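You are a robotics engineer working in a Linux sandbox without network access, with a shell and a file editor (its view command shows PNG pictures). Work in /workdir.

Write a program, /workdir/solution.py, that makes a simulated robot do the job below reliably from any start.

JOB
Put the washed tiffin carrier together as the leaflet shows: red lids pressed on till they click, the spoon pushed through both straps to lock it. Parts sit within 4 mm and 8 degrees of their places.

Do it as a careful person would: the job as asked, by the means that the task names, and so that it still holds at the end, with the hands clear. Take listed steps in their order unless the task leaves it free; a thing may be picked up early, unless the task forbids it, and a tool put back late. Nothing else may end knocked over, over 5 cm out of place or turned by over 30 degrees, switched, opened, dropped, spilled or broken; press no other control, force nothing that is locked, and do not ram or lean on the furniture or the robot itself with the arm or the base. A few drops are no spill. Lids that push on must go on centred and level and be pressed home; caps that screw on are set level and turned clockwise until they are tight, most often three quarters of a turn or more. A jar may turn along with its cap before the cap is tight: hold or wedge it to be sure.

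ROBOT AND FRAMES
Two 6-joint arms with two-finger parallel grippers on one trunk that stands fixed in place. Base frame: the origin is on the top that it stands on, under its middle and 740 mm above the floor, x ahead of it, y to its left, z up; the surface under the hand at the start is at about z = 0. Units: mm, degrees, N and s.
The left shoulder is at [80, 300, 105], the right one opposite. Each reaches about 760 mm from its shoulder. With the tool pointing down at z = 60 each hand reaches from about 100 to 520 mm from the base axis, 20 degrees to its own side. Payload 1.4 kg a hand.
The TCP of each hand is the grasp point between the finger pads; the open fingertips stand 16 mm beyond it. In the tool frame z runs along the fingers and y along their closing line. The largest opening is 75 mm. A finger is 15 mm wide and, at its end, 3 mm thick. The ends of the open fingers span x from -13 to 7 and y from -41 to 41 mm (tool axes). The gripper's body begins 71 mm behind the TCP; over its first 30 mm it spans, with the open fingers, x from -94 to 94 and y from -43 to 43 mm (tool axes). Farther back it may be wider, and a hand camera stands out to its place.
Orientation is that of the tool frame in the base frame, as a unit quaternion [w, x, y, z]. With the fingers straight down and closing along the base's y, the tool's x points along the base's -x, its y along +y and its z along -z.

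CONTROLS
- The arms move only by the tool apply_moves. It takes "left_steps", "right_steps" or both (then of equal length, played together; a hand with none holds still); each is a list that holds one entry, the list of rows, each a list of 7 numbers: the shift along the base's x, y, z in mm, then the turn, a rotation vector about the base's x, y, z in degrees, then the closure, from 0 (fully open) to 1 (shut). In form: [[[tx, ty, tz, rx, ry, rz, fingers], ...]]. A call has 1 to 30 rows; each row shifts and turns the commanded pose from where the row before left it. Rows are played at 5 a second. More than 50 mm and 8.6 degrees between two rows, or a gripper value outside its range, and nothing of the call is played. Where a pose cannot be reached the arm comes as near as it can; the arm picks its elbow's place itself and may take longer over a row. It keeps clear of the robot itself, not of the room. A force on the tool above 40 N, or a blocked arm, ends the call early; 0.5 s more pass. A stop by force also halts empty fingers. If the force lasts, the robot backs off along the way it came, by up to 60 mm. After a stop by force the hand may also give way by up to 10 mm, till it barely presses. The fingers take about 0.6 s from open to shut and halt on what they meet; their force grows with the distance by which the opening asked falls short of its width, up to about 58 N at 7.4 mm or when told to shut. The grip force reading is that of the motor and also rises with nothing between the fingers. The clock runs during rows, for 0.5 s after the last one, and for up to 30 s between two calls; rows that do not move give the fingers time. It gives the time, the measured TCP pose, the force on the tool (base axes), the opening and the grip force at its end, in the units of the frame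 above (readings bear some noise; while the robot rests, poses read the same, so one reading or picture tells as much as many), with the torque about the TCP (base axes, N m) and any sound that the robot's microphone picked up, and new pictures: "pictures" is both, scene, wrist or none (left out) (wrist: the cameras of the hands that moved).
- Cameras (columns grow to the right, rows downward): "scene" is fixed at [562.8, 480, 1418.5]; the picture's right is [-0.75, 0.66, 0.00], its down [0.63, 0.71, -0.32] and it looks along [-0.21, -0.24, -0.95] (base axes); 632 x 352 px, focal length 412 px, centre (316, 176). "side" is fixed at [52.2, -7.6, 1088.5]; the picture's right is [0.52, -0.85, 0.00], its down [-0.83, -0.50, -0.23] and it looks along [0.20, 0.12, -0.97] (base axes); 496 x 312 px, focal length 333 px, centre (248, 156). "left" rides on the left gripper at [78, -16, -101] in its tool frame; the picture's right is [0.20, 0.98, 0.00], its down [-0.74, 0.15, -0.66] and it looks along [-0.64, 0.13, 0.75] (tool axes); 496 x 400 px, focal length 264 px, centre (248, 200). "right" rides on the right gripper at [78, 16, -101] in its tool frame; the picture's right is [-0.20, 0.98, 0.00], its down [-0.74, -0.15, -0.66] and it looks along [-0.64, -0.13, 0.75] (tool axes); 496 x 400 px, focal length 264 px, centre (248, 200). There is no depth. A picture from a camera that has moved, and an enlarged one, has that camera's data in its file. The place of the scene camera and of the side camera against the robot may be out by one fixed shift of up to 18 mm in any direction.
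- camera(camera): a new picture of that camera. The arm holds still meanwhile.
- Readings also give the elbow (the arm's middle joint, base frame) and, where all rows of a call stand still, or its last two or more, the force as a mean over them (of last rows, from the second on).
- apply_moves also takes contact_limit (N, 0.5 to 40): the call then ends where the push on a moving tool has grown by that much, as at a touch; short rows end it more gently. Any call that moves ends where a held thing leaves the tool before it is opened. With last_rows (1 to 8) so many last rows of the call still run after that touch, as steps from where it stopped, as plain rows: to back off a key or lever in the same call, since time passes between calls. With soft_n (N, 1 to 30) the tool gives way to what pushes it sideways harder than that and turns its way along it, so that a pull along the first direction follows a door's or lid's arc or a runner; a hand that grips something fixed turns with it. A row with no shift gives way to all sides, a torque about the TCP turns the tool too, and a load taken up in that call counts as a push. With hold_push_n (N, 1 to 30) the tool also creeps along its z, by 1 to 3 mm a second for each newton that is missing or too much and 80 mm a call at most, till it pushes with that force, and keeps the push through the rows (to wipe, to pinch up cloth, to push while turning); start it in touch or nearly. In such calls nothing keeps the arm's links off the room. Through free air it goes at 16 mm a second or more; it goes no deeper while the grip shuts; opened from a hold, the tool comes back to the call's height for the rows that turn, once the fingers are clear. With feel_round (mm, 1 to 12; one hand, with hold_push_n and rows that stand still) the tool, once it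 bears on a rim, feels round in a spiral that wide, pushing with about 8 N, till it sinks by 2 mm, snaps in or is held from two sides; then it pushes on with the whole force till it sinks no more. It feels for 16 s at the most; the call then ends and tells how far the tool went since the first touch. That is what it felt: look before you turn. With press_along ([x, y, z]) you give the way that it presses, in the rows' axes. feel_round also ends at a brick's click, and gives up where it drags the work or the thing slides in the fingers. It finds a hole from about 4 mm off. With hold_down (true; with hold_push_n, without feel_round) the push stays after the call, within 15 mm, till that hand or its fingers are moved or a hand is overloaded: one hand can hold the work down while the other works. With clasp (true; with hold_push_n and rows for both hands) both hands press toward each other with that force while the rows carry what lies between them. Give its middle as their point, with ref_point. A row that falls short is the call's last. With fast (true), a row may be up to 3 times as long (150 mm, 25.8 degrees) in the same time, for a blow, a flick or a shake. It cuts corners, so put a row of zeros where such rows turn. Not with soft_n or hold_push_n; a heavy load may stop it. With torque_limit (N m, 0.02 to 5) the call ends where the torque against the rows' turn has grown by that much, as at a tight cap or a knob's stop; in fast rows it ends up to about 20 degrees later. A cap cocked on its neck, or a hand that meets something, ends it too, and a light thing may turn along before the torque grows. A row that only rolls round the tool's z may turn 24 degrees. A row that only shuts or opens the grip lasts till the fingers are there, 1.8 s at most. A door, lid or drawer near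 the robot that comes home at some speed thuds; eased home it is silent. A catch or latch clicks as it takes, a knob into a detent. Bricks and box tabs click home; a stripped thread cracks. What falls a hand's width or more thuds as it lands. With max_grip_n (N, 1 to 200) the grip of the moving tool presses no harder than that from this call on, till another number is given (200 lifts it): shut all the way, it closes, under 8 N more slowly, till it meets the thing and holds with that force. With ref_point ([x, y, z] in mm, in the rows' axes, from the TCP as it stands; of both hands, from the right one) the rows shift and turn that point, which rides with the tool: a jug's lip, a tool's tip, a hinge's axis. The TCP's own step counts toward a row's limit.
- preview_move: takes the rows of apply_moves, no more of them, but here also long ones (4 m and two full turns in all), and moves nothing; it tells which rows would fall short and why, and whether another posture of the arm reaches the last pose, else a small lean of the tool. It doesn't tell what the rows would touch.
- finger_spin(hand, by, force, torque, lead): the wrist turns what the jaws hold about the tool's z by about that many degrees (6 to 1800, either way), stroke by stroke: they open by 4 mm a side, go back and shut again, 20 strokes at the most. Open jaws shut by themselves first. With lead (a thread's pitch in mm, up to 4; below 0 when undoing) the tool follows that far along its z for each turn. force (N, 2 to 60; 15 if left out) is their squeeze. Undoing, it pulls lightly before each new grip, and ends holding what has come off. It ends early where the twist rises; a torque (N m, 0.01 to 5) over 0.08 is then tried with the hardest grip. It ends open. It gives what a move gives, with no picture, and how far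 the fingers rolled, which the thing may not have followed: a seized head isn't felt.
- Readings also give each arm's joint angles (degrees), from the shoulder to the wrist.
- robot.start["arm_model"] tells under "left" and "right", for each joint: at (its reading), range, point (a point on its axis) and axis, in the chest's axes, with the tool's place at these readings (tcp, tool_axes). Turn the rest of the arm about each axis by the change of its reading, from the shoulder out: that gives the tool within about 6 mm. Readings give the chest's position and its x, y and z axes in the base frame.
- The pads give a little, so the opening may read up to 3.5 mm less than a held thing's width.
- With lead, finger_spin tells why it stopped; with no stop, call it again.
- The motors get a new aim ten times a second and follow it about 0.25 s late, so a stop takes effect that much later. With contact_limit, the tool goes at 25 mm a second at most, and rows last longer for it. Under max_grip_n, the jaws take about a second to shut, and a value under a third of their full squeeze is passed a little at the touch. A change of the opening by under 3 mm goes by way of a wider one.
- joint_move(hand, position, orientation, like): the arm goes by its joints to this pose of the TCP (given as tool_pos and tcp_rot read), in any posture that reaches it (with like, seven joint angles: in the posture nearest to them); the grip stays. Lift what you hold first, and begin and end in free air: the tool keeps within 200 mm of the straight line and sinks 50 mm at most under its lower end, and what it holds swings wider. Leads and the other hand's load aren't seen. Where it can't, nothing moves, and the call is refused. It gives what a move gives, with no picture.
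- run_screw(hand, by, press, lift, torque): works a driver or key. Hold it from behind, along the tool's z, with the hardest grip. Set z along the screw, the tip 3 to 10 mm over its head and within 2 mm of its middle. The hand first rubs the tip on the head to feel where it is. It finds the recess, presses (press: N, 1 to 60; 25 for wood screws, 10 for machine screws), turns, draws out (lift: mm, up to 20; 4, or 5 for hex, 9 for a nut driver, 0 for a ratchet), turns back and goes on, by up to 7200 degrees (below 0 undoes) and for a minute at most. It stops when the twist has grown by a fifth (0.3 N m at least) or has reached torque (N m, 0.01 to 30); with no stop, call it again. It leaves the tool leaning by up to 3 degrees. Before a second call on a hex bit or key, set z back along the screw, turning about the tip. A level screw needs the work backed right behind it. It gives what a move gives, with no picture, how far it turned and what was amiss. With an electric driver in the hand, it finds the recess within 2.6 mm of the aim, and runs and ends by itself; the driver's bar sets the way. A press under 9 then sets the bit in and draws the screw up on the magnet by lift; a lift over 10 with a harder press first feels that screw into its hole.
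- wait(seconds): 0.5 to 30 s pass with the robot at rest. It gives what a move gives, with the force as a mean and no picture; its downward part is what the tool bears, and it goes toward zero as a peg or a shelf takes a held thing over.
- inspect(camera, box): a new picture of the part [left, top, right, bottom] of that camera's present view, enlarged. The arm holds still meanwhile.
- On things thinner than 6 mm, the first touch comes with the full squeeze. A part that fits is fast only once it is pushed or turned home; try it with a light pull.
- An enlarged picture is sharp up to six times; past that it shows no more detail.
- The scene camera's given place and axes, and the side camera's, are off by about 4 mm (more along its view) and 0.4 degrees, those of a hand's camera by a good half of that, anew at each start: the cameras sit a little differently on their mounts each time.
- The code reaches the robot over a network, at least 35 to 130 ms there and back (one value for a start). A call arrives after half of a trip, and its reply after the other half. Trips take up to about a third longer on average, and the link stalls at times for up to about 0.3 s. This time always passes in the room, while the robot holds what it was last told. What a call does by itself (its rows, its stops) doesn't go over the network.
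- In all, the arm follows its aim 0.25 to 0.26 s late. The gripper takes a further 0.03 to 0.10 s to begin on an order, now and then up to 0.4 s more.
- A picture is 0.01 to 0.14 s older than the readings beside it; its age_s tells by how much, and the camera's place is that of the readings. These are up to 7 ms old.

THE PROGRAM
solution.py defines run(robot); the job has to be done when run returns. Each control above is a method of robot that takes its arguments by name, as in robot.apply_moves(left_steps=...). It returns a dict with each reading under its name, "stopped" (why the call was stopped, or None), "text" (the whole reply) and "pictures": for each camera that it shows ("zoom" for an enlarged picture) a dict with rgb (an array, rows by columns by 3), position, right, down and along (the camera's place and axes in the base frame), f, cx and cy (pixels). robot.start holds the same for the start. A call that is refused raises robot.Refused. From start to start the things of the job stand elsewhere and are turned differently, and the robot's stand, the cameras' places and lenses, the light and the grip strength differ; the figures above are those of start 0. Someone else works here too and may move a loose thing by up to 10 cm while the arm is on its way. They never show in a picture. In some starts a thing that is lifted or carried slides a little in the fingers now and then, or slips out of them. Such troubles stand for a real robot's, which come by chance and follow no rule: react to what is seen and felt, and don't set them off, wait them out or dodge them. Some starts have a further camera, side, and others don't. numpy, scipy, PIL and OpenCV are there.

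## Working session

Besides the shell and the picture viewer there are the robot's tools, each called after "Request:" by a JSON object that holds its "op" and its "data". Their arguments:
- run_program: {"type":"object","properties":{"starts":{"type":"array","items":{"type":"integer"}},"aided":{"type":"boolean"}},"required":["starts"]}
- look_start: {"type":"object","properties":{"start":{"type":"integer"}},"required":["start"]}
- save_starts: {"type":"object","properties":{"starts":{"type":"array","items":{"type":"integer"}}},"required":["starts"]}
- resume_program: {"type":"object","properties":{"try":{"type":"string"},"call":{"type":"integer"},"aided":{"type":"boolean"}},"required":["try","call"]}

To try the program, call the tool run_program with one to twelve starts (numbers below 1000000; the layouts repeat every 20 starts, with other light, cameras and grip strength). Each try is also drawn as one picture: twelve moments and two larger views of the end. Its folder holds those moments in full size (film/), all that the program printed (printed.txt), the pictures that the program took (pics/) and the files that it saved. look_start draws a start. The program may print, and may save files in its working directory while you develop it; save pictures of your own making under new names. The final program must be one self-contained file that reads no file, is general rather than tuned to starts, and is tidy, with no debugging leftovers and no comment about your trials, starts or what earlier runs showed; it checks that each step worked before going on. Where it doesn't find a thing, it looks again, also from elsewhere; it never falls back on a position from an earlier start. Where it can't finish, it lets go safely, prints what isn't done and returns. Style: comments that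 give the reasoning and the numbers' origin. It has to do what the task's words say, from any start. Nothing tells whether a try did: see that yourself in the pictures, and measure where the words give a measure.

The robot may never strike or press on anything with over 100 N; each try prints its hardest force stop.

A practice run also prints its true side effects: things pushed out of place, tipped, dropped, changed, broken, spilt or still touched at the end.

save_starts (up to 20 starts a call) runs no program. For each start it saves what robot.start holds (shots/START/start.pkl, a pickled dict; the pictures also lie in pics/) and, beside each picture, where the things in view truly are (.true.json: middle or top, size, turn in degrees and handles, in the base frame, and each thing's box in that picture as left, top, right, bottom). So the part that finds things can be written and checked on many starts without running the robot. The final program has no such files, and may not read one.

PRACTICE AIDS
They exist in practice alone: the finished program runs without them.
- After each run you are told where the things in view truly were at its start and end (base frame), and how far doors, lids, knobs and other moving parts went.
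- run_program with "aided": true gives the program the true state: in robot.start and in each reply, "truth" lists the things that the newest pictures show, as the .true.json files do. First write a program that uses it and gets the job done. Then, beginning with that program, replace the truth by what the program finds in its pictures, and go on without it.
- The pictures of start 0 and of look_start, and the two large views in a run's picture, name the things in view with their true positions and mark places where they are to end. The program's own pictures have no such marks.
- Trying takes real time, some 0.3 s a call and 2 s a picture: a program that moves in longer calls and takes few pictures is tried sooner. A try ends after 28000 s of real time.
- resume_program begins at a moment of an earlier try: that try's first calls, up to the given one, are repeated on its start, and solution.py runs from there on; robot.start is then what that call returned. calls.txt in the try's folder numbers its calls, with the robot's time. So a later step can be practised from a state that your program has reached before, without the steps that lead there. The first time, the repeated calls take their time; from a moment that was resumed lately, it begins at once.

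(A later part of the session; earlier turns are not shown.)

```bash
cd /workdir && cat src/a_geometry.py src/b_shapes0.py src/b_shapes1.py
```

```text
import contextlib
import copy
import functools
import itertools

import cv2
import numpy as np
from scipy.spatial import ConvexHull
from scipy.spatial.transform import Rotation

# ======================================================================================
# Poses (4 x 4 matrices) and the arms' kinematics
# ======================================================================================


def rotation(vector):
    return Rotation.from_rotvec(np.radians(vector)).as_matrix()


def rotation_vector(matrix):
    return np.degrees(Rotation.from_matrix(matrix[..., :3, :3]).as_rotvec())


def pose(place=(0, 0, 0), turn=(0, 0, 0)):
    """A pose from a place and a rotation vector (or a rotation matrix)."""
    result = np.eye(4)
    result[:3, :3] = turn if np.ndim(turn) == 2 else rotation(turn)
    result[:3, 3] = place
    return result


def upright(x, y, z, yaw=0.0):
    return pose((x, y, z), (0, 0, yaw))


def shifted(frame, shift):
    """The pose moved along the axes of the frame that it is given in."""
    result = frame.copy()
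    result[..., :3, 3] += shift
    return result


def nudged(frame, step):
    """The pose after a small step (shift, rotation vector) in its own axes."""
    return frame @ pose(step[:3], step[3:])


def step_between(a, b):
    """The step that nudges pose a into pose b."""
    relative = inverse(a) @ b
    return np.concatenate([relative[:3, 3], rotation_vector(relative)])


def inverse(frame):
    return np.linalg.inv(frame)


def carry(frame, points):
    """Points given in the axes of a pose (or of a stack of poses), in the outer axes."""
    points = np.asarray(points, float)
    if frame.ndim == 2:
        return points @ frame[:3, :3].T + frame[:3, 3]
    return points @ np.swapaxes(frame[..., :3, :3], -1, -2) + frame[..., None, :3, 3]


def yaw_of(frame):
    return np.degrees(np.arctan2(frame[1, 0], frame[0, 0]))


def lean_of(frame):
    return np.degrees(np.arccos(np.clip(frame[2, 2], -1, 1)))


def wrapped(angle, period=360.0):
    return (angle + period / 2) % period - period / 2


def unit(vectors):
    vectors = np.asarray(vectors, float)
    return vectors / (np.linalg.norm(vectors, axis=-1, keepdims=True) + 1e-12)


def norm(vectors):
    return np.sqrt(np.einsum("...i,...i", vectors, vectors))


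SIDE = {"left": 1, "right": -1}
# The arm's measures, read off robot.start["arm_model"] (mm and degrees).
SHOULDER_OFFSET, UPPER_ARM, FOREARM, WRIST_LINK = 20.0, 264.0, 252.2, 74.0
ELBOW_STRAIGHT = 13.76  # the elbow's reading when upper arm and forearm are in line
TCP_FROM_WRIST = np.array([44.1, 0.0, 166.3])  # in the tool's axes, from where joints 5 and 6 cross
JOINT_LOW = np.array([-148, -88, ELBOW_STRAIGHT + 8, -88, 2, -118.0])
JOINT_HIGH = np.array([173, 118, 175, 88, 178, 118.0])
UP = np.array([0.0, 0.0, 1.0])


def arm_foot(side):
    """The point of joint 1's axis at the shoulder's height."""
    return np.array([60.0, 300.0 * side, 105.0])


def arm_points(side, joints):
    """Shoulder, elbow, joint 4, wrist centre and the tool's pose for joint angles (or a stack)."""
    q = np.radians(np.moveaxis(np.asarray(joints, float), -1, 0))[..., None]
    out = np.cos(q[0]) * [1, 0, 0] + np.sin(-side * q[0]) * [0, 1, 0]
    across = np.cross(UP, out)

    def pitched(angle):
        return np.sin(angle) * out + np.cos(angle) * UP

    link, swing, roll = pitched(q[1] + q[2] + q[3]), side * (q[4] - np.pi / 2), -side * q[5]
    shoulder = arm_foot(side) + SHOULDER_OFFSET * out
    elbow = shoulder + UPPER_ARM * pitched(q[1])
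    knuckle = elbow + FOREARM * pitched(q[1] + q[2] - np.radians(ELBOW_STRAIGHT))
    wrist = knuckle + WRIST_LINK * link
    z = np.cos(swing) * link + np.sin(swing) * across
    unrolled = np.cross(across, link)
    x = np.cos(roll) * unrolled + np.sin(roll) * np.cross(z, unrolled)
    tool = np.zeros(z.shape[:-1] + (4, 4))
    tool[..., :3, :3] = np.stack([x, np.cross(z, x), z], axis=-1)
    tool[..., :3, 3] = wrist + tool[..., :3, :3] @ TCP_FROM_WRIST
    tool[..., 3, 3] = 1
    return shoulder, elbow, knuckle, wrist, tool


def tool_pose(side, joints):
    return arm_points(side, joints)[4]


def joints_for(side, tool):
    """The elbow-up joint angles for a tool pose (or a stack); NaN where it is too far."""
    wrist = tool[..., :3, 3] - tool[..., :3, :3] @ TCP_FROM_WRIST - arm_foot(side)
    out = unit(wrist * [1, 1, 0])
    across = np.cross(UP, out)
    x, z = tool[..., :3, 0], tool[..., :3, 2]
    swing = np.arcsin(np.clip((z * across).sum(-1), -1, 1))
    pitch = np.arctan2((z * out).sum(-1), z[..., 2]) % (2 * np.pi)
    reach = (wrist * out).sum(-1) - SHOULDER_OFFSET - WRIST_LINK * np.sin(pitch)
    rise = wrist[..., 2] - WRIST_LINK * np.cos(pitch)
    cosine = (reach ** 2 + rise ** 2 - UPPER_ARM ** 2 - FOREARM ** 2) / (2 * UPPER_ARM * FOREARM)
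    bend = np.where(np.abs(cosine) <= 1, np.arccos(np.clip(cosine, -1, 1)), np.nan)
    q2 = np.arctan2(reach, rise) - np.arctan2(FOREARM * np.sin(bend), UPPER_ARM + FOREARM * np.cos(bend))
    q3 = bend + np.radians(ELBOW_STRAIGHT)
    unrolled = np.cross(across, np.sin(pitch)[..., None] * out + np.cos(pitch)[..., None] * UP)
    roll = np.arctan2((x * np.cross(z, unrolled)).sum(-1), (x * unrolled).sum(-1))
    heading = np.arctan2(out[..., 1], out[..., 0])
    return np.degrees(np.stack([-side * heading, q2, q3, pitch - q2 - q3, np.pi / 2 + side * swing, -side * roll], -1))


def joint_room(joints):
    """Degrees left to the nearest joint limit; below zero where a pose is out of reach."""
    return np.nan_to_num(np.minimum(joints - JOINT_LOW, JOINT_HIGH - joints).min(axis=-1), nan=-99)


def hand_turn(heading, tilt):
    """The tool's pose at the origin with a level closing line.

    `heading` is the compass direction from the camera to the fingers; a positive `tilt` points the
    fingers that way, which lowers the camera.
    """
    return pose(turn=rotation((0, 0, heading)) @ rotation((0, 180 - tilt, 0)))

# ======================================================================================
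# Solids and shapes: what hides things, what a hand may bump into, which edges a part shows
# ======================================================================================


def corners(xs, ys, zs):
    return np.array(list(itertools.product(xs, ys, zs)), float)


def bounds_of(points, margin=0.0):
    return np.array([points.min(axis=0) - margin, points.max(axis=0) + margin])


def segment_gap(points, a, b):
    """Distance from points to the line from a to b."""
    share = ((points - a) * (b - a)).sum(-1) / (((b - a) ** 2).sum(-1) + 1e-9)
    return norm(points - a - np.clip(share, 0, 1)[..., None] * (b - a))


class Tube:
    """A thin upright wall, closed below if it has a floor and above if it has a roof."""

    def __init__(self, radius, low, high, floor=False, roof=False, at=(0, 0)):
        self.radius, self.low, self.high, self.at = radius, low, high, np.array([*at, 0.0])
        self.levels = [level for level, closed in ((low, floor), (high, roof)) if closed]
        self.bounds = np.array([[-radius, -radius, low], [radius, radius, high]]) + self.at

    def distance(self, points):
        out, z = np.hypot(points[:, 0] - self.at[0], points[:, 1] - self.at[1]) - self.radius, points[:, 2]
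        gap = np.hypot(out, z - np.clip(z, self.low, self.high))
        for level in self.levels:
            gap = np.minimum(gap, np.hypot(np.maximum(out, 0), z - level))
        return gap

    def hides(self, points, eye):
        start = points - self.at
        ray = unit(eye - points)
        a = (ray[:, :2] ** 2).sum(1) + 1e-9
        b = (start[:, :2] * ray[:, :2]).sum(1)
        square = b * b - a * ((start[:, :2] ** 2).sum(1) - self.radius ** 2)
        hidden = np.zeros(len(points), bool)
        length = norm(eye - points)
        for sign in (-1, 1):
            reach = (-b + sign * np.sqrt(np.maximum(square, 0))) / a
            level = start[:, 2] + reach * ray[:, 2]
            hidden |= (square > 0) & (reach > 0.3) & (reach < length) & (level > self.low) & (level < self.high)
        for level in self.levels:
            reach = (level - start[:, 2]) / np.where(np.abs(ray[:, 2]) < 1e-6, 1e-6, ray[:, 2])
            spot = start[:, :2] + reach[:, None] * ray[:, :2]
            hidden |= (reach > 0.3) & (reach < length) & (norm(spot) < self.radius)
        return hidden


class Hull:
    """The convex solid round some corner points, grown by a margin."""

    def __init__(self, points, margin=0.0):
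        planes = np.unique(ConvexHull(points).equations.round(6), axis=0)
        self.normals, self.offsets = planes[:, :3], planes[:, 3] - margin
        self.bounds = bounds_of(np.asarray(points, float), margin)

    def distance(self, points):
        """Below zero inside. Outside, the farthest face and the bounds each give a safe estimate."""
        faces = (self.normals @ points.T + self.offsets[:, None]).max(axis=0)
        return np.where(faces > 0, np.maximum(faces, norm(points - np.clip(points, *self.bounds))), faces)

    def hides(self, points, eye):
        near = points @ self.normals.T + self.offsets
        far = eye @ self.normals.T + self.offsets
        share = near / np.where(np.abs(near - far) < 1e-9, 1e-9, near - far)
        enter = np.where(near > far, share, -np.inf).max(axis=1)
        leave = np.where(near <= far, share, np.inf).min(axis=1)
        return np.maximum(enter, 0) < np.minimum(leave, 1)


class Rod:
    """A round bar with rounded ends."""

    def __init__(self, a, b, radius):
        self.a, self.b, self.radius = np.array(a, float), np.array(b, float), radius
        self.bounds = bounds_of(np.array([self.a, self.b]), radius)

    def distance(self, points):
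        return segment_gap(points, self.a, self.b) - self.radius

    def hides(self, points, eye):
        ray, axis, start = unit(eye - points), self.b - self.a, points - self.a
        square = axis - ray * (ray @ axis)[:, None]  # the part of the axis that lies across the ray
        share = np.clip((start * square).sum(1) / ((square ** 2).sum(1) + 1e-9), 0, 1)
        return segment_gap(self.a + share[:, None] * axis, points + 0.1 * self.radius * ray, eye) < self.radius


class Placed:
    """A solid that stands at a pose."""

    def __init__(self, solid, frame):
        self.inner, self.frame, self.back = solid, frame, inverse(frame)
        self.bounds = bounds_of(carry(frame, corners(*solid.bounds.T)))

    def distance(self, points):
        return self.inner.distance(carry(self.back, points))

    def hides(self, points, eye):
        return self.inner.hides(carry(self.back, points), carry(self.back, eye))


class Shape:
    """Edge points with their tangents and labels, and the solids of a part, in its own axes."""

    def __init__(self, *solids):
        self.points, self.tangents = np.zeros((0, 3)), np.zeros((0, 3))
        self.labels = np.zeros(0, "U8")
        self.solids, self.contours = list(solids), []

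    def _add(self, points, tangents, label):
        self.points = np.vstack([self.points, points])
        self.tangents = np.vstack([self.tangents, tangents])
        self.labels = np.append(self.labels, [label] * len(points))
        return self

    def circle(self, radius, z, label, at=(0, 0), spacing=3.0):
        angle = np.linspace(0, 2 * np.pi, int(2 * np.pi * radius / spacing), endpoint=False)
        ring = np.stack([np.cos(angle), np.sin(angle), 0 * angle], axis=1)
        return self._add(ring * radius + [*at, z], np.cross(UP, ring), label)

    def line(self, *ends, label, spacing=3.0):
        for a, b in zip(np.array(ends, float), np.array(ends[1:], float)):
            count = max(1, round(norm(b - a) / spacing))
            share = (np.arange(count)[:, None] + 0.5) / count
            self._add(a + share * (b - a), np.tile(unit(b - a), (count, 1)), label)
        return self

    def block(self, xs, ys, zs, label, spacing=3.0, shortest=4.0):
        """A box with those of its edges that are long enough to be seen as lines."""
        for a, b in itertools.combinations(corners(xs, ys, zs), 2):
            if (a != b).sum() == 1 and norm(b - a) >= shortest:
                self.line(a, b, label=label, spacing=spacing)
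        return self.box(xs, ys, zs)

    def box(self, xs, ys, zs):
        """A solid box, a trifle small so that it doesn't hide the edges that lie on it."""
        return self.solid(Hull(corners(xs, ys, zs), -0.15))

    def flank(self, a, b, radius, label, spacing=3.0):
        """The two outlines of a round bar from a to b; where they lie depends on the eye."""
        a, b = np.array(a, float), np.array(b, float)
        axis = unit(b - a)

        def draw(shape, eye):
            toward = (eye - a) - axis * ((eye - a) @ axis)
            share = radius / max(norm(toward), 1.01 * radius)
            for side in (-1, 1):
                out = radius * (share * unit(toward) + side * np.sqrt(1 - share ** 2) * np.cross(axis, unit(toward)))
                shape.line(a + out, b + out, label=label, spacing=spacing)

        self.contours.append(draw)
        return self

    def oval(self, middle, radii, label):
        """The outline of an ellipsoid: a ball's, stretched by the three radii."""
        angle, middle, radii = np.linspace(0, 2 * np.pi, 37)[:, None], np.array(middle), np.array(radii)

        def draw(shape, eye):
            eye = (eye - middle) / radii
            u, v = np.linalg.svd([eye])[2][1:]
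            ring = eye / (eye @ eye) + np.sqrt(max(1 - 1 / (eye @ eye), 0.01)) * (np.cos(angle) * u + np.sin(angle) * v)
            shape.line(*(middle + ring * radii), label=label)

        self.contours.append(draw)
        return self

    def solid(self, *solids):
        self.solids += solids
        return self

    def include(self, other, frame=np.eye(4)):
        """Take in the fixed edges and the solids of another shape that stands at this pose."""
        self.points = np.vstack([self.points, carry(frame, other.points)])
        self.tangents = np.vstack([self.tangents, other.tangents @ frame[:3, :3].T])
        self.labels = np.append(self.labels, other.labels)
        return self.solid(Placed(other, frame)) if other.solids else self

    def bounds(self):
        return bounds_of(np.vstack([solid.bounds for solid in self.solids]))

    def distance(self, points):
        return functools.reduce(np.minimum, (solid.distance(points) for solid in self.solids))

    def hides(self, points, eye):
        hidden = np.zeros(len(points), bool)
        for solid in self.solids:
            hidden[~hidden] = solid.hides(points[~hidden], eye)
        return hidden

    def edges_seen_from(self, eye):
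        seen = Shape()._add(self.points, self.tangents, "")
        seen.labels = self.labels
        for draw in self.contours:
            draw(seen, eye)
        keep = ~self.hides(seen.points, eye)
        return seen.points[keep], seen.tangents[keep], seen.labels[keep]


def balls_round(solid, slack):
    """Balls (x, y, z, radius) that cover a solid and stand out of it by about `slack`."""
    axes = [np.linspace(low, high, int((high - low) / slack * 1.5) + 2) for low, high in solid.bounds.T]
    grid = np.stack(np.meshgrid(*axes), axis=-1).reshape(-1, 3)
    depth = -solid.distance(grid)
    order = np.argsort(-depth)[:(depth > -slack / 3).sum()]
    grid, depth, balls = grid[order], depth[order], []
    while len(grid):
        balls.append([*grid[0], depth[0] + slack])
        left = norm(grid - grid[0]) > depth[0] + 1.4 * slack
        grid, depth = grid[left], depth[left]
    return np.array(balls)

# ======================================================================================
# The parts, the room and the hand. All measures are in mm and were taken from close-up
# pictures. A part's origin is the middle of its foot, and its x runs along the strap line.
# ======================================================================================

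BOTH = (-1, 1)
STRAP_IN, STRAP_OUT, STRAP_TOP = 65.3, 68.0, 184.0
WINDOW_LOW, WINDOW_HIGH = 167.0, 173.0
TIN_RADIUS, TIN_INSIDE = 60.0, 57.4
TIN_FOOT, TIN_FLOOR = 5.0, 4.0  # the narrow foot that nests in the tier below; the floor's level
WELL_TIN, DEEP_TIN = 48.0, 57.0  # heights
WELL = 29.5  # the two wells lie this far to either side of the strap line
POT_HEIGHT, POT_LID_HEIGHT, POT_LID_SKIRT = 30.0, 10.5, 7.0
DIVIDER_HEIGHT, GROOVE_TOP = 28.0, 30.0
TRAY_FLOOR, TRAY_RIM, SPOON_REST = 4.0, 10.0, 11.0


def frame_shape():
    shape = Shape(Tube(59.9, 0, 7.5), Tube(58.6, 3.8, 7.5, floor=True))
    shape.circle(60.3, 7.7, "ring").circle(58.3, 7.7, "ring").circle(60.3, 0, "ring")
    for end in BOTH:
        xs = (end * STRAP_IN, end * STRAP_OUT)
        for x in xs:
            shape.line((x, -10, 4), (x, -10, 176), (x, -5, STRAP_TOP), (x, 5, STRAP_TOP), (x, 10, 176), (x, 10, 4),
                       label="strap")
            shape.line(*[(x, y, z) for y, z in ((-6, WINDOW_LOW), (6, WINDOW_LOW), (6, WINDOW_HIGH),
                                                (-6, WINDOW_HIGH), (-6, WINDOW_LOW))], label="window", spacing=1.5)
        for side in BOTH:
            shape.line((end * 60, side * 10, 4), (end * STRAP_OUT, side * 10, 4), label="foot", spacing=1.5)
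        shape.box(xs, (-10, 10), (0, WINDOW_LOW)).box(xs, (-10, -6), (166, 174)).box(xs, (6, 10), (166, 174))
        tip = np.vstack([corners(xs, (-10, 10), (WINDOW_HIGH, 176)), corners(xs, (-5, 5), [STRAP_TOP])])
        shape.solid(Hull(tip, -0.15))
    return shape


def tin_shape(height):
    """A tin with a pair of prongs on either side, which ride down the straps."""
    shape = Shape(Tube(TIN_RADIUS - 0.4, TIN_FOOT + 0.2, height - 0.15, floor=False),
                  Tube(TIN_INSIDE + 0.3, TIN_FLOOR - 0.5, height - 0.15, floor=True))
    shape.circle(TIN_RADIUS, height, "rim").circle(TIN_INSIDE, height, "rim")
    shape.circle(55.2, 2.5, "floor", spacing=6).circle(TIN_RADIUS, TIN_FOOT, "wall", spacing=6)
    shape.flank((0, 0, TIN_FOOT + 1), (0, 0, height - 1), TIN_RADIUS, "wall")
    for end, side in itertools.product(BOTH, BOTH):
        shape.block((end * 58.7, end * 73), (side * 12.3, side * 14.7), (height - 14, height - 6), "prong", 2)
    return shape


def well_tin_shape():
    shape = tin_shape(WELL_TIN)
    for side in BOTH:
        shape.circle(24.7, 5.5, "inner", (0, side * WELL), 4).circle(26.5, 5.5, "inner", (0, side * WELL), 4)
    return shape


def deep_tin_shape():
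    """Each groove is two cheeks with a stop between them; the long divider's lie on the strap line."""
    shape = tin_shape(DEEP_TIN)
    for yaw, mouth in ((0, 46), (90, 40), (180, 46), (270, 40)):
        groove = Shape().box((mouth + 7.2, 57), (-2.2, 2.2), (TIN_FLOOR, GROOVE_TOP))
        for side in BOTH:
            groove.block((mouth, 57), (side * 2.2, side * 4.6), (TIN_FLOOR, GROOVE_TOP), "inner")
        shape.include(groove, upright(0, 0, 0, yaw))
    return shape


def pot_shape():
    shape = Shape(Tube(22.1, 1.7, POT_HEIGHT - 0.2, floor=True))
    shape.circle(22.5, POT_HEIGHT, "rim", spacing=2).circle(21.3, POT_HEIGHT, "rim", spacing=2)
    return shape.circle(22.5, 1.5, "wall").flank((0, 0, 2), (0, 0, POT_HEIGHT - 1), 22.5, "wall", 2)


def pot_lid_shape():
    shape = Shape(Tube(25.6, 0.1, POT_LID_HEIGHT - 0.2, roof=True))
    shape.circle(26, POT_LID_HEIGHT, "rim", spacing=2).circle(26, 0, "rim", spacing=2)
    return shape.flank((0, 0, 1), (0, 0, POT_LID_HEIGHT - 1), 26, "wall", 2)


def lid_shape(radius, low, high, knob, knob_low, knob_high, top):
    """A disc with a knob, whose upright side runs from knob_low to knob_high."""
    shape = Shape(Tube(radius - 0.3, low + 0.1, high - 0.2, roof=True), Tube(knob - 0.3, high, knob_high - 0.1, roof=True),
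                  Tube(knob - 1.6, high, top - 0.1, roof=True))
    shape.circle(radius, high, "rim").circle(radius, low, "rim")
    shape.circle(knob, knob_low, "knob", spacing=1.5).circle(knob, knob_high, "knob", spacing=1.5)
    return shape.flank((0, 0, knob_low), (0, 0, knob_high), knob, "knob", 1.5)


def divider_shape(length, notch_up):
    half, top = length / 2, DIVIDER_HEIGHT
    open_edge, shut_edge = (top, 0) if notch_up else (0, top)
    outline = [(-half, shut_edge), (half, shut_edge), (half, open_edge), (2.1, open_edge), (2.1, top / 2),
               (-2.1, top / 2), (-2.1, open_edge), (-half, open_edge), (-half, shut_edge)]
    shape = Shape().box((-half, half), (-1.5, 1.5), (shut_edge, top / 2))
    for side in BOTH:
        shape.line(*[(x, side * 1.5, z) for x, z in outline], label="rim", spacing=2)
        shape.box((side * 2.1, side * half), (-1.5, 1.5), (0, top))
    return shape


def handle_shape():
    shape = Shape(Placed(Tube(7.7, -46, 46, floor=True, roof=True), pose((0, 0, 48), (0, 90, 0))))
    shape.flank((-46, 0, 48), (46, 0, 48), 8, "bar").block((-75.5, 75.5), (-16, 16), (0, 4), "plate", shortest=5)
    for end in BOTH:
        slot = [(63.7, -11.3), (70, -11.3), (70, 11.3), (63.7, 11.3), (63.7, -11.3)]
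        shape.line(*[(end * x, y, 4) for x, y in slot], label="slot", spacing=2)
        shape.include(Shape().circle(8, 0, "bar", spacing=2), pose((end * 46, 0, 48), (0, 90, 0)))
        for side in BOTH:
            leg = [(end * 50, side * 13, 4), (end * 50, side * 13, 19), (end * 44, side * 2, 44)]
            for a, b in zip(leg, leg[1:]):
                shape.flank(a, b, 2, "leg", 5).solid(Rod(a, b, 1.6))
    return shape


SPOON_TIP, SPOON_NECK, SPOON_BOWL = -100.5, 50.0, 80.5  # along the spoon; its weight lies short of the neck
SHAFT = 2.0  # its thickness


def spoon_shape():
    """The spoon's x runs along the middle of its shaft, from the tip to the bowl."""
    shape, edge = Shape(), [(SPOON_TIP, 0), (SPOON_TIP, 2), (-96.5, 4.5), (15, 4.5), (61, 3)]
    for side, face in itertools.product(BOTH, BOTH):
        shape.line(*[(x, side * y, face * SHAFT / 2) for x, y in edge], label="shaft")
    shape.solid(Hull([(x, side * y, face * SHAFT / 2) for x, y in edge for side in BOTH for face in BOTH], -0.15))
    angles = np.linspace(0, 2 * np.pi, 37)
    ring = np.column_stack([19.6 * np.cos(angles), 13.25 * np.sin(angles), 0 * angles])
    shape.line(*(ring + (SPOON_BOWL, 0, 2)), label="bowl").oval((SPOON_BOWL, 0, -0.5), (20.3, 13.3, 3.6), "bowl")
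    levels = [size * ring[::2] + (SPOON_BOWL, 0, z) for size, z in ((0.98, 1.7), (0.96, -1.4), (0.5, -3.4))]
    return shape.solid(Hull(np.vstack(levels)))


def finger_shape(side):
    """One finger, with y = 0 at its pad: a flat fin that is straight on the camera's side."""
    sections = [(16, -5, 3), (-14, -34, 8), (-37, -62, 17.5), (-44, -94, 20.5), (-56, -94, 25.5), (-72, -94, 25.5)]
    rings = [corners((7, far), (0, side * thickness), [z]) for z, far, thickness in sections]
    return Shape(*[Hull(np.vstack(rings[a:b])) for a, b in ((0, 2), (1, 3), (2, 6))])


def finger_edges(opening, side):
    """What a hand's own camera sees of its fingers; the two differ a little at their roots."""
    shape = Shape()
    outer = {-1: [(6, 25.3, -55.9), (6.1, 25.2, -64)], 1: [(5.6, 23.6, -50.8), (4.6, 24.6, -71)]}
    inner = [(5, 0, 12.9), (-5.1, 0, 12.8), (-20, 0.2, -4), (-36.7, 1.4, -22), (-49.4, 2.3, -36)]
    for finger in BOTH:
        for edge in ([(6, 0, 12.9), (6, 2.7, 12.9), (6.2, 7.5, -14.1)] + outer[finger], inner):
            shape.line(*[(x, side * finger * (opening / 2 + y), z) for x, y, z in edge], label="finger")
    return shape


def camera_mount(side):
    """The hand camera's pose in the tool's axes, as the robot's description gives it."""
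    axes = [[0.2031 * side, -0.7384, -0.6431], [0.9792, 0.1534 * side, 0.133 * side], [0, -0.6567, 0.7542]]
    return pose((78, -16.3 * side, -101), Rotation.from_matrix(axes).as_matrix())


RAIL = Hull(corners((-94, 12), (-43, 43), (-86, -66)))


def palm_shape(side):
    """The rail, the motors and the camera on its stalk."""
    camera = (84, -16 * side, -110)
    shape = Shape(RAIL).box((-94, -73), (-30, 30), (-100, -82))
    return shape.solid(Rod((-44, 0, -110), (-44, 0, -166), 35), Rod((-20, 0, -114), camera, 6), Rod(camera, camera, 17))


def holder_shape():
    """The two cheeks between which a divider stands."""
    return Shape().box((-20, 20), (1.8, 6), (0, 11)).box((-20, 20), (-6, -1.8), (0, 11))


def rests_shape():
    """The two blocks on which the spoon lies, in the spoon's axes."""
    zs = (-SPOON_REST, -SHAFT / 2)
    return Shape().box((-63, -57), (-15, 15), zs).box((52, 58), (-15, 15), zs)


def tray_shape(x, y):
    """A tray that reaches this far from its middle; its corners are rounded."""
    shape = Shape().box((-x, x), (-y, y), (0, TRAY_FLOOR))
    for side in BOTH:
        for inward in (0, 3):
            shape.line(*corners([side * (x - inward)], (20 - y, y - 20), [TRAY_RIM]), label="rim", spacing=10)
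            shape.line(*corners((20 - x, x - 20), [side * (y - inward)], [TRAY_RIM]), label="rim", spacing=10)
        shape.box((side * (x - 4), side * x), (-y, y), (0, TRAY_RIM)).box((-x, x), (side * (y - 4), side * y), (0, TRAY_RIM))
    return shape


# The work corner, from the middle of the leaflet's foot: the leaflet (A3, leaning back by 25
# degrees), the three walls, the table's free edge, and the point midway between the two trays.
# The corner is told from the trays, so the side walls are taken 10 mm nearer than they are.
LEAFLET = np.array([(0, -210, 0), (0, 210, 0), (125, 210, 268), (125, -210, 268)], float)
WALL_AHEAD, WALL_ASIDE, TABLE_EDGE = 200.0, 590.0, -620.0
BETWEEN_TRAYS = np.array([-180.0, -10.0, 0.0])


def room_shape():
    far = 2000
    shape = Shape(Hull(np.vstack([LEAFLET, LEAFLET * (1, 1, 0) + (10, 0, 0)]), -0.15))
    shape.box((-far, far), (-far, far), (-100, 0)).box((WALL_AHEAD, far), (-far, far), (0, far))
    for side in BOTH:
        shape.box((-far, far), (side * WALL_ASIDE, side * far), (0, far))
    return shape


# The robot refuses moves that come within these zones round its own pole and the arms' feet.
KEEP_OUT = [Rod((0, 0, 60), (-110, 0, 540), 46)] + [
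    Hull(np.vstack([Shape().circle(55, 110, "", (60, 300 * side), 20).points, corners((14, 106), (190 * side, 410 * side), (0, 40))]))
    for side in BOTH]


def stand_solids():
    """The robot's camera pole, which leans back, and the arms' feet, in the base frame."""
    solids = [Tube(52, 0, 40, roof=True), Rod((0, 0, 0), (0, 0, 100), 40), Rod((0, 0, 60), (-110, 0, 540), 28)]
    for side in BOTH:
        solids += [Hull(corners((24, 96), (side * 200, side * 400), (0, 20))),
                   Tube(45, 0, 60, roof=True, at=(60, side * 300))]
    return solids
```

```bash
cd /workdir && cat src/d_kinds.py src/d_planning0.py src/e_arm.py
```

```text
# ======================================================================================
# The kinds of parts, and the ways to take hold of them
# ======================================================================================

FINGER_END = np.array([(7, 0, 16), (-5, 0, 16)], float)  # the two corners of a fingertip


def pinch(x, y, low, heading, tilt):
    """The tool's pose that has the pads at x, y and the fingers' lowest corner at the level `low`."""
    turn = hand_turn(heading, tilt)
    pad = carry(turn, (0, 0, 9))
    return shifted(turn, (x - pad[0], y - pad[1], low - carry(turn, FINGER_END)[:, 2].min()))


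class Kind:
    """A kind of thing.

    It looks the same after a turn by `period` (0 if it is round), and its edges at the height
    `level` make up its outline from above. `grips` are tool poses in its axes, each with a cost
    (mm of clearance worth giving for it); between the pads it is `width` wide, or `thinnest`.
    """

    def __init__(self, name, shape, period, level=0.0, width=0.0, grips=(), colour=None, thinnest=None):
        self.name, self.shape, self.period, self.level = name, shape, period, level
        self.width, self.thinnest, self.colour = width, thinnest or width, colour
        self.flat = np.ptp(shape.bounds[:, 1]) < 4
        self.turns = np.array([upright(0, 0, 0, yaw) for yaw in range(0, 360, period or 12)])
        self.grips = np.array([grip for grip, _ in grips])
        self.costs = np.array([cost for _, cost in grips])
        self.balls = balls_round(shape, 5.0) if grips else None
        self.height = shape.bounds[1, 2]
        self.radius = norm(shape.points[:, :2]).max(initial=0)
        points, tangents, labels = shape.edges_seen_from(np.array([1.0, 1.0, 1e5]))
        top, radii = (np.abs(points[:, 2] - level) < 1.3) & (np.abs(tangents[:, 2]) < 0.1), norm(points[:, :2])
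        self.circle = top.any() and np.ptp(radii[top]) < 3.5
        if self.circle:
            top &= radii > radii[top].max() - 0.5  # an inner edge may be lost in glare
        self.plan, self.plan_tangents, self.plan_labels = points[top] * (1, 1, 0), tangents[top], labels[top]

    def fills(self, opening):
        """Whether shut fingers that stop at this opening hold the thing; the pads give by up to 3.5 mm."""
        return max(self.thinnest - 4.5, 0.8) < opening < self.width + 4

    def covers(self, points):
        """Which of these points lie above or below the thing."""
        low, high = self.shape.bounds[:, :2]
        return norm(points[:, :2]) < high[1] if self.circle else ((points[:, :2] > low) & (points[:, :2] < high)).all(axis=1)


def round_grips(*lows):
    return [(pinch(0, 0, low, 0, tilt), abs(tilt - 15) / 25 + extra)
            for low, extra in lows for tilt in (-20, -10, 0, 10, 20, 30, 38, 46)]


def rim_grips(height):
    """Across the wall. A tilted fin lies less far along the curved wall than an upright one."""
    middle = (TIN_RADIUS + TIN_INSIDE) / 2
    return [(pinch(middle * np.cos(np.radians(angle)), middle * np.sin(np.radians(angle)), height - 17, angle + way, tilt),
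             abs(tilt - 28) / 10)
            for angle in range(30, 151, 12) for way in (-90, 90) for tilt in (10, 20, 28, 36, 44)]


def strap_grips():
    return [(pinch((STRAP_IN + STRAP_OUT) / 2, 0, 150, heading, tilt), abs(tilt - 30) / 20)
            for heading in (-90, 90) for tilt in (0, 10, 20, 30, 40, 50)]


def divider_grips():
    return [(pinch(x, 0, DIVIDER_HEIGHT - 10, 0, tilt), abs(x) / 20 + abs(tilt - 15) / 25)
            for x in (-30, -26, -22, -18, -10, 0, 12) for tilt in (0, 7, 10, 13, 16, 20, 26, 34, 42)]


def bar_grips():
    return [(pinch(x, 0, 37, 0, tilt), abs(x) / 10 + abs(tilt - 25) / 25)
            for x in (-24, -12, 0, 12) for tilt in (0, 10, 20, 28, 36, 44, 52)]


def spoon_grips():
    """Across the bowl, which stays outside the straps; from behind it, the camera looks along the shaft.

    Grips across the shaft serve to move it, the shallow ones where it lies flat on the table.
    """
    bowl = [(pinch(SPOON_BOWL + 2, 0, -6.5, heading, tilt), abs(tilt - 25) / 25 + extra)
            for heading, extra in ((180, 0), (0, 4)) for tilt in (-10, 0, 10, 18, 26, 34, 42)]
    return bowl + [(pinch(x, 0, low, heading, tilt), abs(x - 5) / 60 + abs(tilt) / 40 + extra) for x in (-45, -20, 5)
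                   for heading in (0, 180) for low, tilt, extra in ((-5.5, 0, 0), (-5.5, 15, 0), (-6.5, 30, 0), (-2, 0, 1.5))]


# Hue, its spread (degrees) and least saturation.
RED, ORANGE, YELLOW, GREEN = (358, 14, 0.35), (23, 12, 0.35), (45, 12, 0.45), (125, 35, 0.25)

FRAME = Kind("frame", frame_shape(), 180, 7.7, STRAP_OUT - STRAP_IN, strap_grips())
TWO_WELL_TIN = Kind("two-well tin", well_tin_shape(), 180, WELL_TIN, 2.6, rim_grips(WELL_TIN))
GROOVED_TIN = Kind("deep tin", deep_tin_shape(), 180, DEEP_TIN, 2.6, rim_grips(DEEP_TIN))
POT = Kind("pot", pot_shape(), 0, POT_HEIGHT, 45, round_grips((POT_HEIGHT - 14, 0), (POT_HEIGHT - 9, 1.5)))
POT_LID = Kind("red lid", pot_lid_shape(), 0, POT_LID_HEIGHT, 52, round_grips((2.5, 0)), RED)
LONG_DIVIDER = Kind("long divider", divider_shape(104, True), 180, DIVIDER_HEIGHT, 3, divider_grips(), GREEN)
SHORT_DIVIDER = Kind("short divider", divider_shape(92, False), 180, DIVIDER_HEIGHT, 3, divider_grips(), ORANGE)
FLAT_LID = Kind("flat lid", lid_shape(55.5, 0, 2, 7.8, 4.5, 12.8, 14), 0, 2, 15.6, round_grips((4.5, 0)))
KNOB_LID = Kind("knobbed lid", lid_shape(60.5, TIN_FOOT, 8, 15.6, 9.4, 19.6, 21), 0, 8, 31.2, round_grips((10.5, 0)))
HANDLE = Kind("handle", handle_shape(), 180, 4, 16, bar_grips())
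SPOON = Kind("spoon", spoon_shape(), 360, 1, 27, spoon_grips(), thinnest=9)
HOLDER, RESTS = Kind("holder", holder_shape(), 180), Kind("spoon rests", rests_shape(), 360)
CREAM_TRAY = Kind("cream tray", tray_shape(165, 190), 180, TRAY_RIM)
YELLOW_TRAY = Kind("yellow tray", tray_shape(165, 170), 180, TRAY_RIM, colour=YELLOW)
ROOM = Kind("room", room_shape(), 360)

# ======================================================================================
# Keeping clear: the arm as balls, the room as solids, and ways between them
# ======================================================================================

FINGERS = {side: finger_shape(side) for side in BOTH}
PALMS = {side: palm_shape(side) for side in BOTH}
# The fingertips go into tight places and are covered finely, the rest more loosely.
FINGER_BALLS = np.vstack([balls_round(solid, slack) for solid, slack in zip(FINGERS[1].solids, (1.6, 3.5, 7.0))])
PALM_BALLS = {side: np.vstack([balls_round(solid, 7.0) for solid in PALMS[side].solids]) for side in BOTH}
MM_PER_DEGREE = np.array([8.0, 8.0, 7.0, 4.5, 3.2, 2.5])  # how far each joint swings the far end of the hand
CLEAR = 30.0  # clearances are worked out up to this
ROOMY = 24.0  # with this much the arm may go at full pace
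AMPLE = 8.0  # close to the parts, more clearance than this is no better
HOPELESS = -3.0  # the balls stand out of the hand by 2 to 7 mm, so a slight overlap need not be a touch


def link_rods(side, joints):
    """End points and radii of upper arm, elbow, forearm, wrist link and the motor of joint 5.

    The forearm is set off by 60 mm, and that motor stands out by 100 mm along its axis.
    """
    shoulder, elbow, knuckle, wrist, _ = arm_points(side, joints)
    axis = unit(np.cross(UP, (wrist - arm_foot(side)) * [1, 1, 0]))
    along, bend = unit(knuckle - elbow), np.radians(ELBOW_STRAIGHT)
    bump = elbow + 60 * (np.sin(bend) * along + np.cos(bend) * np.cross(along, axis))
    motor = wrist + 72 * np.cross(unit(wrist - knuckle), axis)
    return [(shoulder, elbow, 46.0), (elbow, bump, 55.0), (bump, knuckle, 40.0), (knuckle, wrist, 42.0), (wrist, motor, 43.0)]


class Obstacles:
    """Solids in the base frame, sorted out by their bounds before any exact distance is taken."""

    def __init__(self, solids):
        self.solids = list(solids)
        self.low, self.high = np.array([solid.bounds for solid in self.solids]).transpose(1, 0, 2)

    def clearance(self, middles, radii):
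        """For each of several sets of balls, the least gap to anything."""
        gaps = np.full(middles.shape[:2], CLEAR)
        reach = radii + CLEAR
        low, high = (middles - reach[:, None]).transpose(2, 0, 1), (middles + reach[:, None]).transpose(2, 0, 1)
        near = ((low.min(axis=2).T[:, None] < self.high) & (high.max(axis=2).T[:, None] > self.low)).all(axis=2)
        for index in np.flatnonzero(near.any(axis=0)):
            sets = np.flatnonzero(near[:, index])
            close = np.ones((len(sets), len(radii)), bool)
            for axis in range(3):
                close &= (low[axis, sets] < self.high[index, axis]) & (high[axis, sets] > self.low[index, axis])
            which, ball = np.nonzero(close)
            if len(ball):
                gap = self.solids[index].distance(middles[sets[which], ball]) - radii[ball]
                gaps[sets[which], ball] = np.minimum(gaps[sets[which], ball], gap)
        return gaps.min(axis=1)


class Reach:
    """What one arm can do among obstacles, with a given opening and load (balls in the tool's axes).

    Joint angles are meant as the arm reads them; `offsets` and `mount` turn them into the true pose.
    `shunned` are postures in which the arm has met something that the solids don't show.
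    """

    def __init__(self, side, offsets, mount, solids, opening, load=None, shunned=()):
        self.side, self.offsets, self.mount, self.shunned = side, offsets, mount, shunned
        self.obstacles = Obstacles(solids)
        fingers = [FINGER_BALLS * (1, s, 1, 1) + (0, s * opening / 2, 0, 0) for s in BOTH]
        self.balls = np.vstack(fingers + [PALM_BALLS[side]] + ([] if load is None else [load]))
        # The wrist motor is always close to the forearm; what sticks out may swing into the own arm.
        self.outer = norm(self.balls[:, :3] - (-44, 0, -166)) > 110

    def joints(self, tools):
        return joints_for(self.side, inverse(self.mount) @ tools) - self.offsets

    def tools(self, joints):
        return self.mount @ tool_pose(self.side, joints + self.offsets)

    def room(self, joints):
        return np.minimum(joint_room(joints), joint_room(joints + self.offsets))

    def clearance(self, joints):
        """The least gap (mm) between arm, hand or load and anything else, for a stack of postures."""
        return np.concatenate([self._clearance(joints[k:k + 100]) for k in range(0, len(joints), 100)] + [[]])

    def _clearance(self, joints):
        hand = carry(self.tools(joints), self.balls[:, :3])
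        gap = self.obstacles.clearance(hand, self.balls[:, 3])
        rods = link_rods(self.side, joints + self.offsets)
        shares = [np.linspace(0.45, 1, 5), np.array([1.0]), np.linspace(0.15, 1, 7), np.array([1.0]), np.array([0.5, 1.0])]
        links = np.concatenate([a[:, None] + share[:, None] * (b - a)[:, None]
                                for (a, b, _), share in zip(rods, shares)], axis=1)
        radii = np.concatenate([[rod[2]] * len(share) for rod, share in zip(rods, shares)])
        gap = np.minimum(gap, self.obstacles.clearance(carry(self.mount, links), radii))
        outer, sizes = hand[:, self.outer][:, ::3], self.balls[self.outer, 3][::3]
        for (a, b, radius), spare in ((rods[0], 15), (rods[2], -10)):
            own = segment_gap(outer, a[:, None], b[:, None]) - sizes - radius - spare
            gap = np.minimum(gap, own.min(axis=1))
        for posture in self.shunned:
            gap = np.minimum(gap, norm((joints - posture) * MM_PER_DEGREE) / 2.5 - 2)
        # Near joint 1's axis a small step of the wrist would swing the whole arm round.
        return np.minimum(gap, norm((rods[3][1] - arm_foot(self.side))[:, :2]) - 70)

    def ease(self, tools):
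        """For rows of tool poses: the least clearance along each row, less a toll near the joints' limits.

        An elbow that is nearly straight has to swing far for a small step, which makes the hand unsteady.
        """
        joints = self.joints(tools)
        room, bend = self.room(joints).min(axis=1), joints[..., 2].min(axis=1) - JOINT_LOW[2]
        gaps = np.where(room > 1, 1.5 * AMPLE, -np.inf)
        for k in range(tools.shape[1]):
            alive = gaps > HOPELESS
            gaps[alive] = np.minimum(gaps[alive], self.clearance(joints[alive, k]))
        return np.where(gaps > HOPELESS, gaps - np.maximum(1.5 * (5 - room), (22 - bend) / 3).clip(0), -np.inf)

    def lead(self, start):
        """Postures that lead out of a tight place, along the straight line of the tool with most room."""
        if self.clearance(start[None])[0] >= ROOMY:
            return [start]
        ways = unit([way for way in itertools.product((-1, 0, 1), (-1, 0, 1), (0, 1)) if any(way)])
        tool = self.tools(start)
        flat = upright(0, 0, 0, yaw_of(tool))[:3, :3]
        joints = self.joints(np.array([[shifted(tool, flat @ way * far) for far in range(10, 170, 10)] for way in ways]))
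        gaps = np.full(joints.shape[:2], -np.inf)
        within = self.room(joints) > 1
        gaps[within] = self.clearance(joints[within])
        least = np.minimum.accumulate(gaps, axis=1)
        worths = np.minimum(least, 12) + np.minimum(gaps, ROOMY + 2) / 2 - np.arange(gaps.shape[1]) / 20
        way, far = np.unravel_index(np.argmax(worths), worths.shape)
        if not np.isfinite(worths[way, far]):
            return [start]
        return [start, *joints[way, far % 7:far + 1:7]]

    def route(self, start, goal):
        """Postures that lead from start to goal in straight joint moves, or None."""
        ends = self.clearance(np.array([start, goal]))
        if self.clearance(np.linspace(start, goal, int(norm((goal - start) * MM_PER_DEGREE) / 10) + 3)).min() >= min(ends.min(), ROOMY) - 1 > 8:
            return [start, goal]
        first, last = self.lead(start), self.lead(goal)
        middle = self.way(first[-1], last[-1], ROOMY) or self.way(first[-1], last[-1], 10.0)
        return middle and first[:-1] + middle + last[-2::-1]

    def way(self, start, goal, margin):
        """Postures that lead from start to goal with a margin, or None.

        Two trees of free moves grow toward each other. Next to its ends, which may lie in tight
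        places, the way needs only as much room as these have.
        """
        ends = np.array([start, goal])
        tight = self.clearance(ends)
        tight = np.minimum(0.8 * tight, tight - 1)

        def free_part(a, b):
            """How much of the move from a to b is free (0 to 1)."""
            shares = np.linspace(0, 1, int(norm((b - a) * MM_PER_DEGREE) / 14) + 2)[1:]
            for first in range(0, len(shares), 24):
                joints = a + shares[first:first + 24, None] * (b - a)
                needed = (tight + 0.1 * norm((joints[:, None] - ends) * MM_PER_DEGREE)).min(axis=1)
                blocked = np.flatnonzero(self.clearance(joints) < np.minimum(needed, margin))
                if len(blocked):
                    return shares[first + blocked[0] - 1] if first + blocked[0] else 0.0
            return 1.0

        def grow(tree, aim):
            branch = min(tree, key=lambda chain: norm((chain[-1] - aim) * MM_PER_DEGREE))
            share = free_part(branch[-1], aim)
            if share > 0:
                tree.append(branch + [branch[-1] + (share if share == 1 else 0.8 * share) * (aim - branch[-1])])
            return share

        rng = np.random.default_rng(0)
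        trees, aim = ([[start]], [[goal]]), goal
        for attempt in range(600):
            first, second = trees[attempt % 2], trees[1 - attempt % 2]
            if grow(first, aim) > 0 and grow(second, first[-1][-1]) == 1:
                chain = trees[0][-1] + trees[1][-1][-2::-1]
                break
            spread = rng.choice([60, 150, 300]) / MM_PER_DEGREE
            aim = second[rng.integers(len(second))][-1] + rng.normal(size=6) * spread
            aim = np.clip(aim, JOINT_LOW + 2 + np.abs(self.offsets), JOINT_HIGH - 2 - np.abs(self.offsets))
        else:
            return None
        for _ in range(12 if len(chain) > 2 else 0):  # cut corners
            (i, j), (u, v) = np.sort(rng.choice(len(chain) - 1, 2, replace=False)), rng.random(2)
            a, b = chain[i] + u * (chain[i + 1] - chain[i]), chain[j] + v * (chain[j + 1] - chain[j])
            if free_part(a, b) == 1:
                chain = chain[:i + 1] + [a, b] + chain[j + 1:]
        short, at = [chain[0]], 0
        while at < len(chain) - 1:
            at = next(k for k in range(len(chain) - 1, at, -1) if k == at + 1 or free_part(chain[at], chain[k]) == 1)
            short.append(chain[at])
        return short

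# ======================================================================================
# The arms
# ======================================================================================

WIDE_OPEN = 75.0
# Upright over its foot, an arm hides little from the cameras and is out of the other's way.
REST = np.array([0.0, -15, 50, 25, 90, 0])
FOLDED = np.array([0.0, -32, 100, 62, 90, 0])  # the same for an arm that holds a part, which stays low
WOBBLE = np.array([0.6, 0.6, 0.6, 0.2, 0.2, 0.2])  # what fixed joint offsets leave unexplained (mm, degrees)
STICKING = np.array([0.1, 0.2, 0.2, 0.5, 0.5, 0.5])  # degrees by which friction holds each joint back
MOST_LAG = np.array([0.6, 0.8, 0.9, 1.4, 0.8, 0.8])  # degrees; an empty arm comes to rest this near its aim
MOST_SAG = 2.0  # degrees; more than a joint gives under the weight of arm and part


class Trouble(Exception):
    """A step didn't go as planned."""


class Lost(Trouble):
    """A part isn't where it was believed to be."""

    def __init__(self, part):
        super().__init__(f"the {part.kind.name} isn't where it was")
        self.part = part


class Missing(Exception):
    """A part can't be found at all."""


class Arm:
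    """One arm: what it reads, what it was last told (`aim`), and what the filter makes of it."""

    def __init__(self, name, belief, reply):
        self.name, self.side, self.belief = name, SIDE[name], belief
        # The readings are off most at the wrist: the tool is said to lie 2 to 6 degrees from them.
        self.links = belief.add(Links(self.side, self.joints_in(reply)), 0.6, 0.6, 0.6, 3.5, 1.6, 2.5, 3, 3, 3, 0.7, 0.7)
        self.tool = belief.add(Node(self.links, np.eye(4)), *WOBBLE)
        self.camera = belief.add(Node(self.tool, camera_mount(self.side)), 1.3, 1.3, 2.8, 0.2, 0.2, 0.2)
        self.aim, self.sag, self.opening, self.held = self.joints, np.zeros(6), WIDE_OPEN, None
        self.shunned = []
        self.note(reply)

    @property
    def joints(self):
        return self.links.joints

    def joints_in(self, reply):
        """The tool's pose is read more finely than the joint angles, so these are worked out from it."""
        w, x, y, z = reply[f"{self.name}_tcp_rot"]
        joints = joints_for(self.side, pose(reply[f"{self.name}_tool_pos"], Rotation.from_quat([x, y, z, w]).as_matrix()))
        listed = np.delete(reply[f"{self.name}_joint angles"], 2)
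        return joints if np.abs(joints - listed).max() < 1.5 else listed

    def note(self, reply):
        joints = self.joints_in(reply)
        moved = norm((joints - self.joints) * MM_PER_DEGREE)
        self.links.set_joints(joints)
        if moved > 1.5:
            # The offsets are learnt with the fingers pointing down, and hold less well far from that.
            tilt = 180 - lean_of(self.links.pose)
            self.belief.fade(self.tool, np.exp(-(moved + 20) / 300), WOBBLE * np.interp(tilt, (35, 60), (1, 3.5)))
        self.width = reply[f"{self.name}_grip_width"]
        self.force = np.array(reply[f"{self.name}_contact_force"])

    def joints_to(self, tool):
        """The readings at which the tool truly has this pose."""
        return joints_for(self.side, inverse(self.links.mount) @ tool @ inverse(self.tool.local)) - self.links.offsets

    def miss(self, tool, point):
        """How far a point of the tool is from where this pose has it, and the turn that is missing."""
        here = self.tool.pose
        return carry(tool, point) - carry(here, point), rotation_vector(tool[:3, :3] @ here[:3, :3].T)

    def fingers(self):
        return [Placed(FINGERS[s], self.tool.pose @ pose((0, s * self.width / 2, 0))) for s in BOTH]

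    def rods(self):
        rods = link_rods(self.side, self.joints + self.links.offsets)
        return [Rod(*carry(self.links.mount, [a, b]), radius) for a, b, radius in rods]

    def solids(self):
        return self.rods() + self.fingers() + [Placed(PALMS[self.side], self.tool.pose)]
```

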